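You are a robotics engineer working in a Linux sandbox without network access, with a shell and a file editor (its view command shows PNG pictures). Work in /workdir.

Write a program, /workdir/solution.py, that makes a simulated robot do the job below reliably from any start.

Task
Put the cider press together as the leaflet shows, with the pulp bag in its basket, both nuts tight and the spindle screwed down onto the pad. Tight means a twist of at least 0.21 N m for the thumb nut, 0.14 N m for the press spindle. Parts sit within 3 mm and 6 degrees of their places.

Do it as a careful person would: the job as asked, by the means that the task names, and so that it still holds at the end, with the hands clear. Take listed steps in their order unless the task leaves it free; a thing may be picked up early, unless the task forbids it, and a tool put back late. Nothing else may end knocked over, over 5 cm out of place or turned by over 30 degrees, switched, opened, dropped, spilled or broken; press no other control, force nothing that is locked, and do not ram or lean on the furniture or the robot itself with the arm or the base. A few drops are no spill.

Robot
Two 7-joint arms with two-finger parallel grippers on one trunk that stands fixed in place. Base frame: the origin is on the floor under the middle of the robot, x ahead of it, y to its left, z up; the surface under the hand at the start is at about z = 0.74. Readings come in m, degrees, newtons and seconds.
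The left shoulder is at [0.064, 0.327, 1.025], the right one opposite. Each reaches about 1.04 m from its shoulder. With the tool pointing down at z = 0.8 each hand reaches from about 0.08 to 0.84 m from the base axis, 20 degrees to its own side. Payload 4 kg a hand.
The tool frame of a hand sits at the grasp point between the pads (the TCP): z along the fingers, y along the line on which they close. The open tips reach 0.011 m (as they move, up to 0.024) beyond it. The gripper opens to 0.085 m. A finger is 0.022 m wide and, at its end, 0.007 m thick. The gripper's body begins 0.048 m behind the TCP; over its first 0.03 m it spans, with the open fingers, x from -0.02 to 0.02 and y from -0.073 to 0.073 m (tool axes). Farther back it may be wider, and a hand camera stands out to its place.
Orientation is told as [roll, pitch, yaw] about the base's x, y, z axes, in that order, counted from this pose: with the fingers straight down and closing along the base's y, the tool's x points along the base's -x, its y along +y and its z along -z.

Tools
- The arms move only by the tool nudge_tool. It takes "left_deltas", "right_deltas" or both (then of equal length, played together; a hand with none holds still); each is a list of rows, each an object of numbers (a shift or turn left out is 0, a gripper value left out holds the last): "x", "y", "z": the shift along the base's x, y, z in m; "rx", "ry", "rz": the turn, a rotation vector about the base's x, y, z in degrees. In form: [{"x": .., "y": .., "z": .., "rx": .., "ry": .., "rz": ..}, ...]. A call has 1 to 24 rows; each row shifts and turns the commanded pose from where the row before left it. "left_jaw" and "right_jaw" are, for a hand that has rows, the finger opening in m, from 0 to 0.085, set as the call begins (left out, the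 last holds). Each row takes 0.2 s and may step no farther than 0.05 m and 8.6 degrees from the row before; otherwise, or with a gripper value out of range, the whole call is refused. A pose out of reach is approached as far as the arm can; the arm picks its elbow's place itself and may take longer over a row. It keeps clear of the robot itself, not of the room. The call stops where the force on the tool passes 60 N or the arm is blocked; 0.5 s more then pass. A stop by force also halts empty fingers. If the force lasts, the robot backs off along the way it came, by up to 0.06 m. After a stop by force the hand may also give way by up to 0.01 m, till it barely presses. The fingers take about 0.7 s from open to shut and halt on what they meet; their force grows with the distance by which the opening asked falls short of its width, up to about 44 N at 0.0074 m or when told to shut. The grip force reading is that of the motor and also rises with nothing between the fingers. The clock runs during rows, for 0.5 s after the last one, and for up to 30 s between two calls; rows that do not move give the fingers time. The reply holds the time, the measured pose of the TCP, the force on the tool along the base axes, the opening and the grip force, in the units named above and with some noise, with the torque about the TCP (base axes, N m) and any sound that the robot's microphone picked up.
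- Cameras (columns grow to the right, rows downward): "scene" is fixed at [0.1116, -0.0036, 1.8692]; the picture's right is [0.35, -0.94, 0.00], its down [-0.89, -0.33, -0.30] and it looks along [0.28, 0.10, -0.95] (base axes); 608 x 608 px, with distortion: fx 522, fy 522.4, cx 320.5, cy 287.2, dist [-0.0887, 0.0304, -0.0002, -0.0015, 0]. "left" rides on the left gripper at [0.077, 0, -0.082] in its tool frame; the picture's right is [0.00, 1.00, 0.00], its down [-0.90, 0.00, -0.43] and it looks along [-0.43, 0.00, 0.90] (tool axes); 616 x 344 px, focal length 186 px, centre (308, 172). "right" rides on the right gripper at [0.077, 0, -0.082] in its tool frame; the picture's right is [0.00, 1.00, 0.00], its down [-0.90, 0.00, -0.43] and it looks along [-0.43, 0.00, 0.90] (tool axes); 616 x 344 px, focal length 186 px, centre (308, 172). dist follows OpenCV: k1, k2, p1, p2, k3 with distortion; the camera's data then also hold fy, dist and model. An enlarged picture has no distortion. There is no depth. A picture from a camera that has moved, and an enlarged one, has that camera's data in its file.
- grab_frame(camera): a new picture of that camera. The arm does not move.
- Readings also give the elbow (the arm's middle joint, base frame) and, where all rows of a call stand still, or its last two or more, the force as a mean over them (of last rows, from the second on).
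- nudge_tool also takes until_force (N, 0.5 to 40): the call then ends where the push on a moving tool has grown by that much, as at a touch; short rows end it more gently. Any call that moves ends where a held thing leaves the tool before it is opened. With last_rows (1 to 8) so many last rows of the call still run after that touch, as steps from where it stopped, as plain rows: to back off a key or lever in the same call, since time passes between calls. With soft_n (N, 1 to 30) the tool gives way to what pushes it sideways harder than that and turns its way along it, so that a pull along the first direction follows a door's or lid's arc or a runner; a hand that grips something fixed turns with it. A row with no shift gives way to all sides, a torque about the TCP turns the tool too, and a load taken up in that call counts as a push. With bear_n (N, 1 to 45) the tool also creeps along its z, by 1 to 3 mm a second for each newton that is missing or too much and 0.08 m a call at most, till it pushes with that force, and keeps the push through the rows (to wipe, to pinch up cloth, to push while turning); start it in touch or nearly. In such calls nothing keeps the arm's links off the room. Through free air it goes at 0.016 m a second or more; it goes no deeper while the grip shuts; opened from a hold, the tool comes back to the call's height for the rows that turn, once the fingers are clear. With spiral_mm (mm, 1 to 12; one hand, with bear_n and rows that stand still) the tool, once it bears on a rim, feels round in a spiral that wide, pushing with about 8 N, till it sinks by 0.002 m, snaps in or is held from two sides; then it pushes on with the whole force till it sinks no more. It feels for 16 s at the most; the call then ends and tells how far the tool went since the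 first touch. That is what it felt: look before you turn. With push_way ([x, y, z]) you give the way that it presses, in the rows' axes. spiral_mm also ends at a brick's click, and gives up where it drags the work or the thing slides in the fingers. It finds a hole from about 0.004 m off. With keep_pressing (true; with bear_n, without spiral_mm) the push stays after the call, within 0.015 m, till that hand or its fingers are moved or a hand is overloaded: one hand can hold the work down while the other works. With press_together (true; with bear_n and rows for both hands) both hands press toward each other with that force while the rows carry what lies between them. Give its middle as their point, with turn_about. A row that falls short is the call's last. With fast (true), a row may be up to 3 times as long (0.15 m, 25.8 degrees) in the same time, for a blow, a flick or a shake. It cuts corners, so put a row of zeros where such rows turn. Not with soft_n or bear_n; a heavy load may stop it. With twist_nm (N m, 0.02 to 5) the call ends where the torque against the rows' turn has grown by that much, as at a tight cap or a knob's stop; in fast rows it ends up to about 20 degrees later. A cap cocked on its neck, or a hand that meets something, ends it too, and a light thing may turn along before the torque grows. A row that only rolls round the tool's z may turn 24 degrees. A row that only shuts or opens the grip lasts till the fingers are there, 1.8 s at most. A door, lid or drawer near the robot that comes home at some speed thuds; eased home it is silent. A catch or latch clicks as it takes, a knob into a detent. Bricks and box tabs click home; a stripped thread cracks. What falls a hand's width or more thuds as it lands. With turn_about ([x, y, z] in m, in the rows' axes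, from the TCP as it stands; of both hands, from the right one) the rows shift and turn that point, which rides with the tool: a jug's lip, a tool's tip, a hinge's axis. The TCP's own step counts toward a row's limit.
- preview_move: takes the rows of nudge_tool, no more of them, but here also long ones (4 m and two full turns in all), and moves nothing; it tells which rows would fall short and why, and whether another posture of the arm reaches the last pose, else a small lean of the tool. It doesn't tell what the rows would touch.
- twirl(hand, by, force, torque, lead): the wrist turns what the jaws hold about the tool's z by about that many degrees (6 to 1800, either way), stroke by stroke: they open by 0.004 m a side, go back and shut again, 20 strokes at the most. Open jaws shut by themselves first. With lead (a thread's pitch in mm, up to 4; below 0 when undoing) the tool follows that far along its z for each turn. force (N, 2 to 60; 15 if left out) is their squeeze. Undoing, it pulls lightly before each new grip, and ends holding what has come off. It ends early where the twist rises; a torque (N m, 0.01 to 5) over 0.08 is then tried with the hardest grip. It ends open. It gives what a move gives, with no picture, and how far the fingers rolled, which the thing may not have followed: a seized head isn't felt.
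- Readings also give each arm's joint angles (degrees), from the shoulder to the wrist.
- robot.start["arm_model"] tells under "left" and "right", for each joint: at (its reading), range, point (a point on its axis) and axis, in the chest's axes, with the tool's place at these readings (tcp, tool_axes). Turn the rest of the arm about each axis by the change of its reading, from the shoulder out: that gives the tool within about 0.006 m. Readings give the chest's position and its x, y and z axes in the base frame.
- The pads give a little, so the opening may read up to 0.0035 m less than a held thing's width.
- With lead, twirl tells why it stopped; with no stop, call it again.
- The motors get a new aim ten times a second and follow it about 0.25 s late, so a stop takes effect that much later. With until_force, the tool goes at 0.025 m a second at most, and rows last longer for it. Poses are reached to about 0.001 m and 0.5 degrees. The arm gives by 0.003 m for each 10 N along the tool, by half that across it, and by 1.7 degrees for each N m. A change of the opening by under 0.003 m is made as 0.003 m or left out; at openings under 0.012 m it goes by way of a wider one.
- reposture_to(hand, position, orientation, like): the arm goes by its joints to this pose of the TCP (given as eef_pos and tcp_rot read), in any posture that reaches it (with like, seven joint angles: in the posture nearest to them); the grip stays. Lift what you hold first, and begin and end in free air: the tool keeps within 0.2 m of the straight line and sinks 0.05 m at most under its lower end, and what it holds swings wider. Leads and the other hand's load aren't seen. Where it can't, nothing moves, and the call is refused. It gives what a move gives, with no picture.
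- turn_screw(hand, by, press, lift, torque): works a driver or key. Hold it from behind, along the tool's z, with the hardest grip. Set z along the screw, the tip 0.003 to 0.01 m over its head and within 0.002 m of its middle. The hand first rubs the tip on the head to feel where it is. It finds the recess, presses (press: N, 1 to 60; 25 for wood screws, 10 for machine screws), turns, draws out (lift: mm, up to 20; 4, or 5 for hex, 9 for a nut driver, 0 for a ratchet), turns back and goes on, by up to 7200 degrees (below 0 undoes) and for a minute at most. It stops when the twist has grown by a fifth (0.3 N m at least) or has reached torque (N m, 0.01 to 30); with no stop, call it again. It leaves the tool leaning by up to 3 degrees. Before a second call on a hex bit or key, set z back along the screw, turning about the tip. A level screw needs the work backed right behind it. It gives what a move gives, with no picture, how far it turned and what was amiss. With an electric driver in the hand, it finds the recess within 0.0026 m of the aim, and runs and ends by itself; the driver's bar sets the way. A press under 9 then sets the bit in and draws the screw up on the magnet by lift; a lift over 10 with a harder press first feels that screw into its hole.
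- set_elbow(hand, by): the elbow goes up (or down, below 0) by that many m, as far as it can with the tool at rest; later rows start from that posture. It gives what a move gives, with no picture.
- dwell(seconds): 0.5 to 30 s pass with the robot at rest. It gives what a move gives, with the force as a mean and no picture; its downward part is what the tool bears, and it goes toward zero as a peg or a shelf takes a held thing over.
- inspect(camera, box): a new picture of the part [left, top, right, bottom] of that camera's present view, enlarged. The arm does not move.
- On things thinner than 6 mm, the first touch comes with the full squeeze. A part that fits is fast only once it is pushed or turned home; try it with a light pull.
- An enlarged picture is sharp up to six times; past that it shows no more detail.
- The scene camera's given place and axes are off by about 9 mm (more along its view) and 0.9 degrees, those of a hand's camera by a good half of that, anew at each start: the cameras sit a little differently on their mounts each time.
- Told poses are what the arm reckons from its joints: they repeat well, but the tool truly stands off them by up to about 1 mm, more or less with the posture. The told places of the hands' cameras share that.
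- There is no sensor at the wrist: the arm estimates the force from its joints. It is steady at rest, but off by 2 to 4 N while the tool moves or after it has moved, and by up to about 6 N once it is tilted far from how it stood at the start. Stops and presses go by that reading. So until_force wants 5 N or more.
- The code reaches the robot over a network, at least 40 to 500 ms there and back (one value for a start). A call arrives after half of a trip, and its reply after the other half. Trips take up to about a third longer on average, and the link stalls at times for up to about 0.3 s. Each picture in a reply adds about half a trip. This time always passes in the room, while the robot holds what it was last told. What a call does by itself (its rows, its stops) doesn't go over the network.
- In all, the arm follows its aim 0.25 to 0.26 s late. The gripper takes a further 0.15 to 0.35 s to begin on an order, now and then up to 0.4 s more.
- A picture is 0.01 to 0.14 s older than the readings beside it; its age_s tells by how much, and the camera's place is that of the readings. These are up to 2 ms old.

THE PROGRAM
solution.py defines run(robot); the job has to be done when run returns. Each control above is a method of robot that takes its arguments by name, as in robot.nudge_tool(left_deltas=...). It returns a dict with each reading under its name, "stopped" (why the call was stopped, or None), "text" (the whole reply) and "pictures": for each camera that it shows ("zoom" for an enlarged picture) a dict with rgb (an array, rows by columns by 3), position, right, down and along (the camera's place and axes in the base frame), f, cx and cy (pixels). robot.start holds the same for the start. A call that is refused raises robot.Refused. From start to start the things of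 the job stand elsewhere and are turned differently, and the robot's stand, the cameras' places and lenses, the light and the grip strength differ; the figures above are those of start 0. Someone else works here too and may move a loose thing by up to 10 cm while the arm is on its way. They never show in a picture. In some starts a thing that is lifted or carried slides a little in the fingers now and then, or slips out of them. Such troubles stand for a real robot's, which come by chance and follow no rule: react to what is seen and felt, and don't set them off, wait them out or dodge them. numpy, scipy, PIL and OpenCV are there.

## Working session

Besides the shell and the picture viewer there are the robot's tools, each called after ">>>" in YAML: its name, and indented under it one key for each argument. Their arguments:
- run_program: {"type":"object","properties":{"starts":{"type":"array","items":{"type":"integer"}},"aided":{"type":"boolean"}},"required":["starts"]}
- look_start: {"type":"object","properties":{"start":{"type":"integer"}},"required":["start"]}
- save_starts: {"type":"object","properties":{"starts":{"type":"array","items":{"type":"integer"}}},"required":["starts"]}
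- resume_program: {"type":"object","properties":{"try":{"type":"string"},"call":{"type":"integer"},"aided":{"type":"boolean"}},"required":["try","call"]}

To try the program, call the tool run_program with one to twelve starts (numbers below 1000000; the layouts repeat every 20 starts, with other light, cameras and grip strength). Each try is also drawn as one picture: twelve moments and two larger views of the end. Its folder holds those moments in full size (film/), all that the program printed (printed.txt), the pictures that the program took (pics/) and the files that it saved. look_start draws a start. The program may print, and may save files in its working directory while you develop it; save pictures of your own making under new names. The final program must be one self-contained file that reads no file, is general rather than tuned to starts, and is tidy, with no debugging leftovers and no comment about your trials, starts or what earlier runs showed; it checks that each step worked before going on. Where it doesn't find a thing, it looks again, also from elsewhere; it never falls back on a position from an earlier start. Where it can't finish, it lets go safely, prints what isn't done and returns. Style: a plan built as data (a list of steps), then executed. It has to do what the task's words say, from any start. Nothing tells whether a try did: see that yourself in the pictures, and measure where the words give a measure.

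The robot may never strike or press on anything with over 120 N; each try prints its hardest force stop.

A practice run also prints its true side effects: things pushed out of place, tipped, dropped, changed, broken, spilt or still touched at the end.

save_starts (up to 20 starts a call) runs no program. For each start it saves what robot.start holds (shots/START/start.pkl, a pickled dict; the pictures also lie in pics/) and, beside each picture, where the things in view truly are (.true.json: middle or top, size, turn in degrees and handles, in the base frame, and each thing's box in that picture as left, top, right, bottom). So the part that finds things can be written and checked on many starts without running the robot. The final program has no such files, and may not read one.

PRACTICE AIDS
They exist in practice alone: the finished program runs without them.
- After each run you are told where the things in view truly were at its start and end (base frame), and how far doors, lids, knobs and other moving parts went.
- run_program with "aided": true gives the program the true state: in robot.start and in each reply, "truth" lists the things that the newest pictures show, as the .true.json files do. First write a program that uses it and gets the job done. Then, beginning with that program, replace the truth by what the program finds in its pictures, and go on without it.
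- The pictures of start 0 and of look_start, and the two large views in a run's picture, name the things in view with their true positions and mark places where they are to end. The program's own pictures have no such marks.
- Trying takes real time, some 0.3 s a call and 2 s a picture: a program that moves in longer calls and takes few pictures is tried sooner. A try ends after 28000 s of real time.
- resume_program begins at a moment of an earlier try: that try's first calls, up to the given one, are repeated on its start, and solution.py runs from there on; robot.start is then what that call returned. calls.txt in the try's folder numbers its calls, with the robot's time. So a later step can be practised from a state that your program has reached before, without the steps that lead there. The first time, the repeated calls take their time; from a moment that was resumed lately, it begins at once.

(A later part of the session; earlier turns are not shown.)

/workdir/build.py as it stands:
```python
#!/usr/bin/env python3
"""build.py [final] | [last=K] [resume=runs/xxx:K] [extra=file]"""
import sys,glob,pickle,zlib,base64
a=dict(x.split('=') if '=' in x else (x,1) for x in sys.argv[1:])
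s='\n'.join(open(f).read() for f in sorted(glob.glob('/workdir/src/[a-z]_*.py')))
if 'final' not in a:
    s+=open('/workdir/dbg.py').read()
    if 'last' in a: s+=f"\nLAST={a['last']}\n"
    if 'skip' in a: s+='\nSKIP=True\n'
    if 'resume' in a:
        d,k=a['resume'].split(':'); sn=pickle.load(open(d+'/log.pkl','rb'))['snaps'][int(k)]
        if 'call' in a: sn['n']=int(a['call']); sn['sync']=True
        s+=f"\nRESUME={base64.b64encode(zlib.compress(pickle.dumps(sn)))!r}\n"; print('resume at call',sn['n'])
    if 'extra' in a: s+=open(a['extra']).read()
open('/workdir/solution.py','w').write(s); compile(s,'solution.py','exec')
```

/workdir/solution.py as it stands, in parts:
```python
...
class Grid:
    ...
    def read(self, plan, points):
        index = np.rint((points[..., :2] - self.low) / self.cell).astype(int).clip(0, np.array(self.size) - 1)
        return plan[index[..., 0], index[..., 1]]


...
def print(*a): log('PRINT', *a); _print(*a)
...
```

>>> resume_program:
  try: "029_start45"
  call: 458
  aided: true

```text
start 45: the program ran to its end; ended at 1066 s after 196 calls; force stops 0; side effects: none; picture: runs/032_start45/film.png
truly, at the start (base frame, m): press base middle [0.427, 0.003, 0.831], turned 177.0 degrees; pocket ring middle [0.299, 0.27, 0.752], turned 80.0 degrees; stave middle [0.433, 0.439, 0.792], turned -94.0 degrees; stave middle [0.429, 0.373, 0.792], turned -94.0 degrees; stave middle [0.424, 0.307, 0.792], turned -94.0 degrees; stave middle [0.42, 0.242, 0.792], turned -94.0 degrees; stave middle [0.478, 0.436, 0.792], turned -94.0 degrees; stave middle [0.474, 0.37, 0.792], turned -94.0 degrees; stave middle [0.469, 0.304, 0.792], turned -94.0 degrees; stave middle [0.465, 0.239, 0.792], turned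 -94.0 degrees; top hoop middle [0.327, -0.25, 0.75], turned -85.0 degrees; pulp bag middle [0.317, 0.452, 0.784], turned -118.0 degrees; pressing plate middle [0.388, -0.429, 0.755], turned -29.0 degrees; pressure pad middle [0.506, -0.228, 0.748], turned -180.0 degrees; cross beam middle [0.591, -0.306, 0.748], turned -176.0 degrees; thumb nut middle [0.632, -0.391, 0.747], turned -143.0 degrees
truly, at the end (base frame, m): press base middle [0.427, 0.003, 0.831], turned 177.0 degrees; pocket ring middle [0.427, -0.009, 0.788], turned 42.0 degrees; stave middle [0.475, -0.033, 0.826], turned -116.0 degrees; stave middle [0.376, -0.027, 0.826], turned -71.0 degrees; stave middle [0.41, 0.042, 0.826], turned 20.0 degrees; stave middle [0.451, 0.039, 0.826], turned -26.0 degrees; stave middle [0.445, -0.06, 0.826], turned 19.0 degrees; stave middle [0.403, -0.058, 0.826], turned -26.0 degrees; stave middle [0.379, 0.014, 0.826], turned -116.0 degrees; stave middle [0.478, 0.008, 0.826], turned -71.0 degrees; top hoop middle [0.427, -0.009, 0.864], turned -48.0 degrees; pulp bag middle [0.426, -0.008, 0.826], turned -151.0 degrees; pressing plate middle [0.427, -0.009, 0.863], turned 28.0 degrees; pressure pad middle [0.427, -0.009, 0.88], turned -117.0 degrees; cross beam middle [0.426, -0.008, 0.904], turned 177.0 degrees; thumb nut middle [0.545, -0.014, 0.926], turned -69.0 degrees
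start the first thumb nut on its thread: the thumb nut does not go into its place
The press is put together.
```

```bash
cd /workdir && grep -E '^(SEEK|CHOOSE|PRINT|LOCATE|HOLD|LOWER|CONFIRM|THREAD)|repost' runs/032_start45/log.txt | cut -c1-190 | head -60
```

```text
CHOOSE thumb nut right (0, 0, 14) yaw -60 lean 0 final 0.1s
LOCATE thumb nut [-34.9 118.6   0.    0.    0.    0. ]  0.1s
CHOOSE thumb nut right (0, 0, 14) yaw -150 lean 0 final 0.1s
LOCATE thumb nut [ 1.  -0.4  0.   0.   0.   0. ]  0.1s
HOLD 0.2s [-0.3  0.1  4.1  0.   0.  -0. ] true-est [-1.   0.1  3.2] yaw -0.3 tilt 180 c [0.556, -0.018, 0.944] PRIOR true-est [-0.7  0.1 -0.9] yaw -0.3
LOWER True [ 0.1  0.6 -6. ]
THREAD False [-0.1  1.7  1.8]
HOLD 0.2s [-0.1  0.  -2.3  0.   0.  -0. ] true-est [-1.  0.  3.] yaw -0.4 tilt 180 c [0.559, -0.019, 0.95] PRIOR true-est [-0.9  0.   5.3] yaw -0.4
LOWER True [-0.  -0.2 -6. ]
THREAD False [ 0.1 -0.7  3.6]
HOLD 0.2s [-0.2 -0.  -0.3 -0.   0.   0. ] true-est [-0.3  0.5  3.9] yaw -0.4 tilt 179 c [0.557, -0.017, 0.948] PRIOR true-est [-0.1  0.5  4.1] yaw -0.4
LOWER True [-0.8 -0.7 -1.5]
THREAD False [-0.1  0.6  3.1]
PRINT start the first thumb nut on its thread: the thumb nut does not go into its place
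HOLD 0.3s [ 0.7 -0.1 -1.  -0.   0.   0. ] true-est [-0.7  0.1  2.9] yaw -0.2 tilt 180 c [0.46, -0.23, 0.767] PRIOR true-est [-0.3  0.6  3.9] yaw -0.2
LOWER True [ 0.1  0.  -2.6]
CHOOSE thumb nut right (0, 0, 14) yaw -135 lean 0 final 0.1s
LOCATE thumb nut [ -0.6  -0.5  16.6  23.8 178.4  -0.1] true-est [-0.6  0.6  0. ] yaw 0.0 tilt 180 c [0.459, -0.23, 0.747] 1.4s
CHOOSE thumb nut right (0, 0, 9.1) yaw -105 lean 58 ('stage', ([ 0.4635, -0.2239,  0.7543]), 90) 0.9s
LOCATE thumb nut [-0.1 -0.   0.   0.   0.   0. ] true-est [-0.7  0.6  0. ] yaw 0.0 tilt 180 c [0.459, -0.23, 0.747] 1.4s
HOLD 0.5s [-0.4  0.1  0.5  0.   0.   0. ] true-est [-0.7  0.9  0.1] yaw 0.2 tilt 90 c [0.459, -0.229, 0.784] PRIOR true-est [-0.9  0.4 -0.1] yaw 0.2
LOWER True [ 0.6  0.2 -1.1]
#573 repost r t=930.7 p=[419.9 -449.9 1080.3] e=[-0.1 0.1 0.3][0. -0.2 0.2] F=[0 1 1] Tz=-0.12 w=43.9 q=[-37 10 -23 89 4 81 104]
CHOOSE thumb nut right (0, 0, 9.1) yaw -120 lean 0 ('stage', ([ 0.46  , -0.223 ,  0.7543]), 90) 1.4s
LOCATE thumb nut [-0.1  0.  -0.8  0.   1.1  0. ] true-est [-0.9  0.1 -1.3] yaw 0.1 tilt 90 c [0.46, -0.229, 0.753] 1.2s
HOLD 0.5s [-0.1  0.   0.7 -0.   0.  -0. ] true-est [-1.   1.2 -0.5] yaw 0.0 tilt 90 c [0.458, -0.228, 0.768] PRIOR true-est [-1.   1.1 -1.2] yaw 0.0
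LOWER True [ 0.1  0.5 -0.6]
CHOOSE thumb nut right (0, 0, 9.1) yaw -90 lean 52 ('stage', ([ 0.46, -0.23,  0.74]), 0) 0.2s
LOCATE thumb nut [-0.5  0.  -0.3  0.   0.4  0. ] true-est [-0.6  0.2 -1.3] yaw -0.2 tilt 90 c [0.459, -0.229, 0.753] 1.3s
HOLD 0.4s [-0.8 -0.2 -0.8  0.  -0.   0. ] true-est [-0.5 -0.1 -1. ] yaw 0.3 tilt 0 c [0.46, -0.23, 0.762] PRIOR true-est [-0.8 -0.1  0.2] yaw 0.3
LOWER True [0.  0.4 1.2]
#619 repost r t=1010.9 p=[412.3 -435.9 1079.8] e=[-7.7 14.1 -0.2][-0.7 7.9 2.2] F=[0 0 0] Tz=-0.31 w=43.9 q=[-53 22 -57 84 18 92 89]
#620 repost r t=1013.3 p=[420. -450.3 1079.7] e=[7.7 -14.4 -0.1][0.8 -7.9 -2. ] F=[0 1 0] Tz=-0.16 w=43.9 q=[-39 11 -25 89 4 81 104]
CHOOSE thumb nut right (0, 0, 14) yaw -135 lean 0 final 0.1s
LOCATE thumb nut [ 0.2 -0.4 -1.2 -0.1  0.1 44.6] true-est [-1.  0.  0.] yaw 0.0 tilt 0 c [0.459, -0.23, 0.747] 1.5s
HOLD 0.3s [-0.3 -0.  -0.  -0.   0.   0. ] true-est [-1.   0.1 -0.3] yaw -0.3 tilt 0 c [0.558, -0.018, 0.944] PRIOR true-est [-0.7  0.1 -0.2] yaw -0.3
LOWER True [ 0.6 -0.1 -0.3]
THREAD True [ 0.7 -0.9  6. ]
PRINT The press is put together.
```

```bash
cd /workdir && cp -r src src_032 && ./build.py final && awk 'length>120{print FILENAME":"FNR": "length}' src/*.py | tr '\n' ' '; echo; python3 - <<'EOF'
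import ast,re,collections
s=open('/workdir/solution.py').read(); t=ast.parse(s)
words=collections.Counter(re.findall(r'[A-Za-z_]\w*',s))
for n in ast.walk(t):
    if isinstance(n,(ast.FunctionDef,ast.ClassDef)) and words[n.name]<2: print('unused',n.name)
    if isinstance(n,ast.Name) and isinstance(n.ctx,ast.Store) and words[n.id]<2: print('unused var',n.id)
    if isinstance(n,ast.FunctionDef):
        names={x.id for x in ast.walk(n) if isinstance(x,ast.Name) and isinstance(x.ctx,ast.Load)}
        for a in n.args.args:
            if a.arg not in names and a.arg!='self': print('unused arg',n.name,a.arg)
        for x in ast.walk(n):
            if isinstance(x,ast.Name) and isinstance(x.ctx,ast.Store) and x.id not in names and x.id!='_': print('unused local',n.name,x.id)
print([n.name for n in ast.walk(t) if isinstance(n,(ast.FunctionDef,ast.ClassDef)) and not ast.get_docstring(n) and not n.name.startswith('__')])
EOF
which pyflakes pycodestyle flake8 black ruff 2>/dev/null
```

```text
src/b_parts.py:88: 121 src/b_parts.py:141: 124 src/b_parts.py:196: 124 src/c_view.py:119: 123 src/c_view.py:219: 124 src/d_find.py:105: 125 src/d_find.py:155: 121 src/d_find.py:243: 121 src/e_arm.py:194: 123 src/e_arm.py:234: 122 src/f_work.py:242: 128 src/f_work.py:245: 122 src/f_work.py:278: 127 src/g_plan.py:37: 125 
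unused local hand_dots faces
unused local hand_dots faces
unused on_level
['rotvec', 'wrap', 'unit', 'inverse', 'apply', 'shifted', 'raised', 'at_height', 'upright', 'rod', 'box', 'moved', 'circle', 'rectangle', 'base_shape', 'ring_shape', 'hoop_shape', 'stave_shape', 'bag_shape', 'beam_shape', 'spindle_shape', 'rack_shape', 'pad_shape', 'plate_shape', 'nut_shape', 'leaflet_shape', 'apple_shape', 'studs_shape', 'pads_shape', 'grown', 'middle_of', 'Thing', 'Missing', 'Dropped', 'Awkward', 'Thread', 'Grasp', 'on_table', 'Job', 'Step', 'fitting', 'screwing', 'run', 'corners', 'dots', 'rests', 'pose', 'inside', 'about', 'points', 'read', 'of', 'solids', 'room', 'carried_by', 'jaws', 'support', 'seat', 'let_go', 'clear_hands', 'reading']
```

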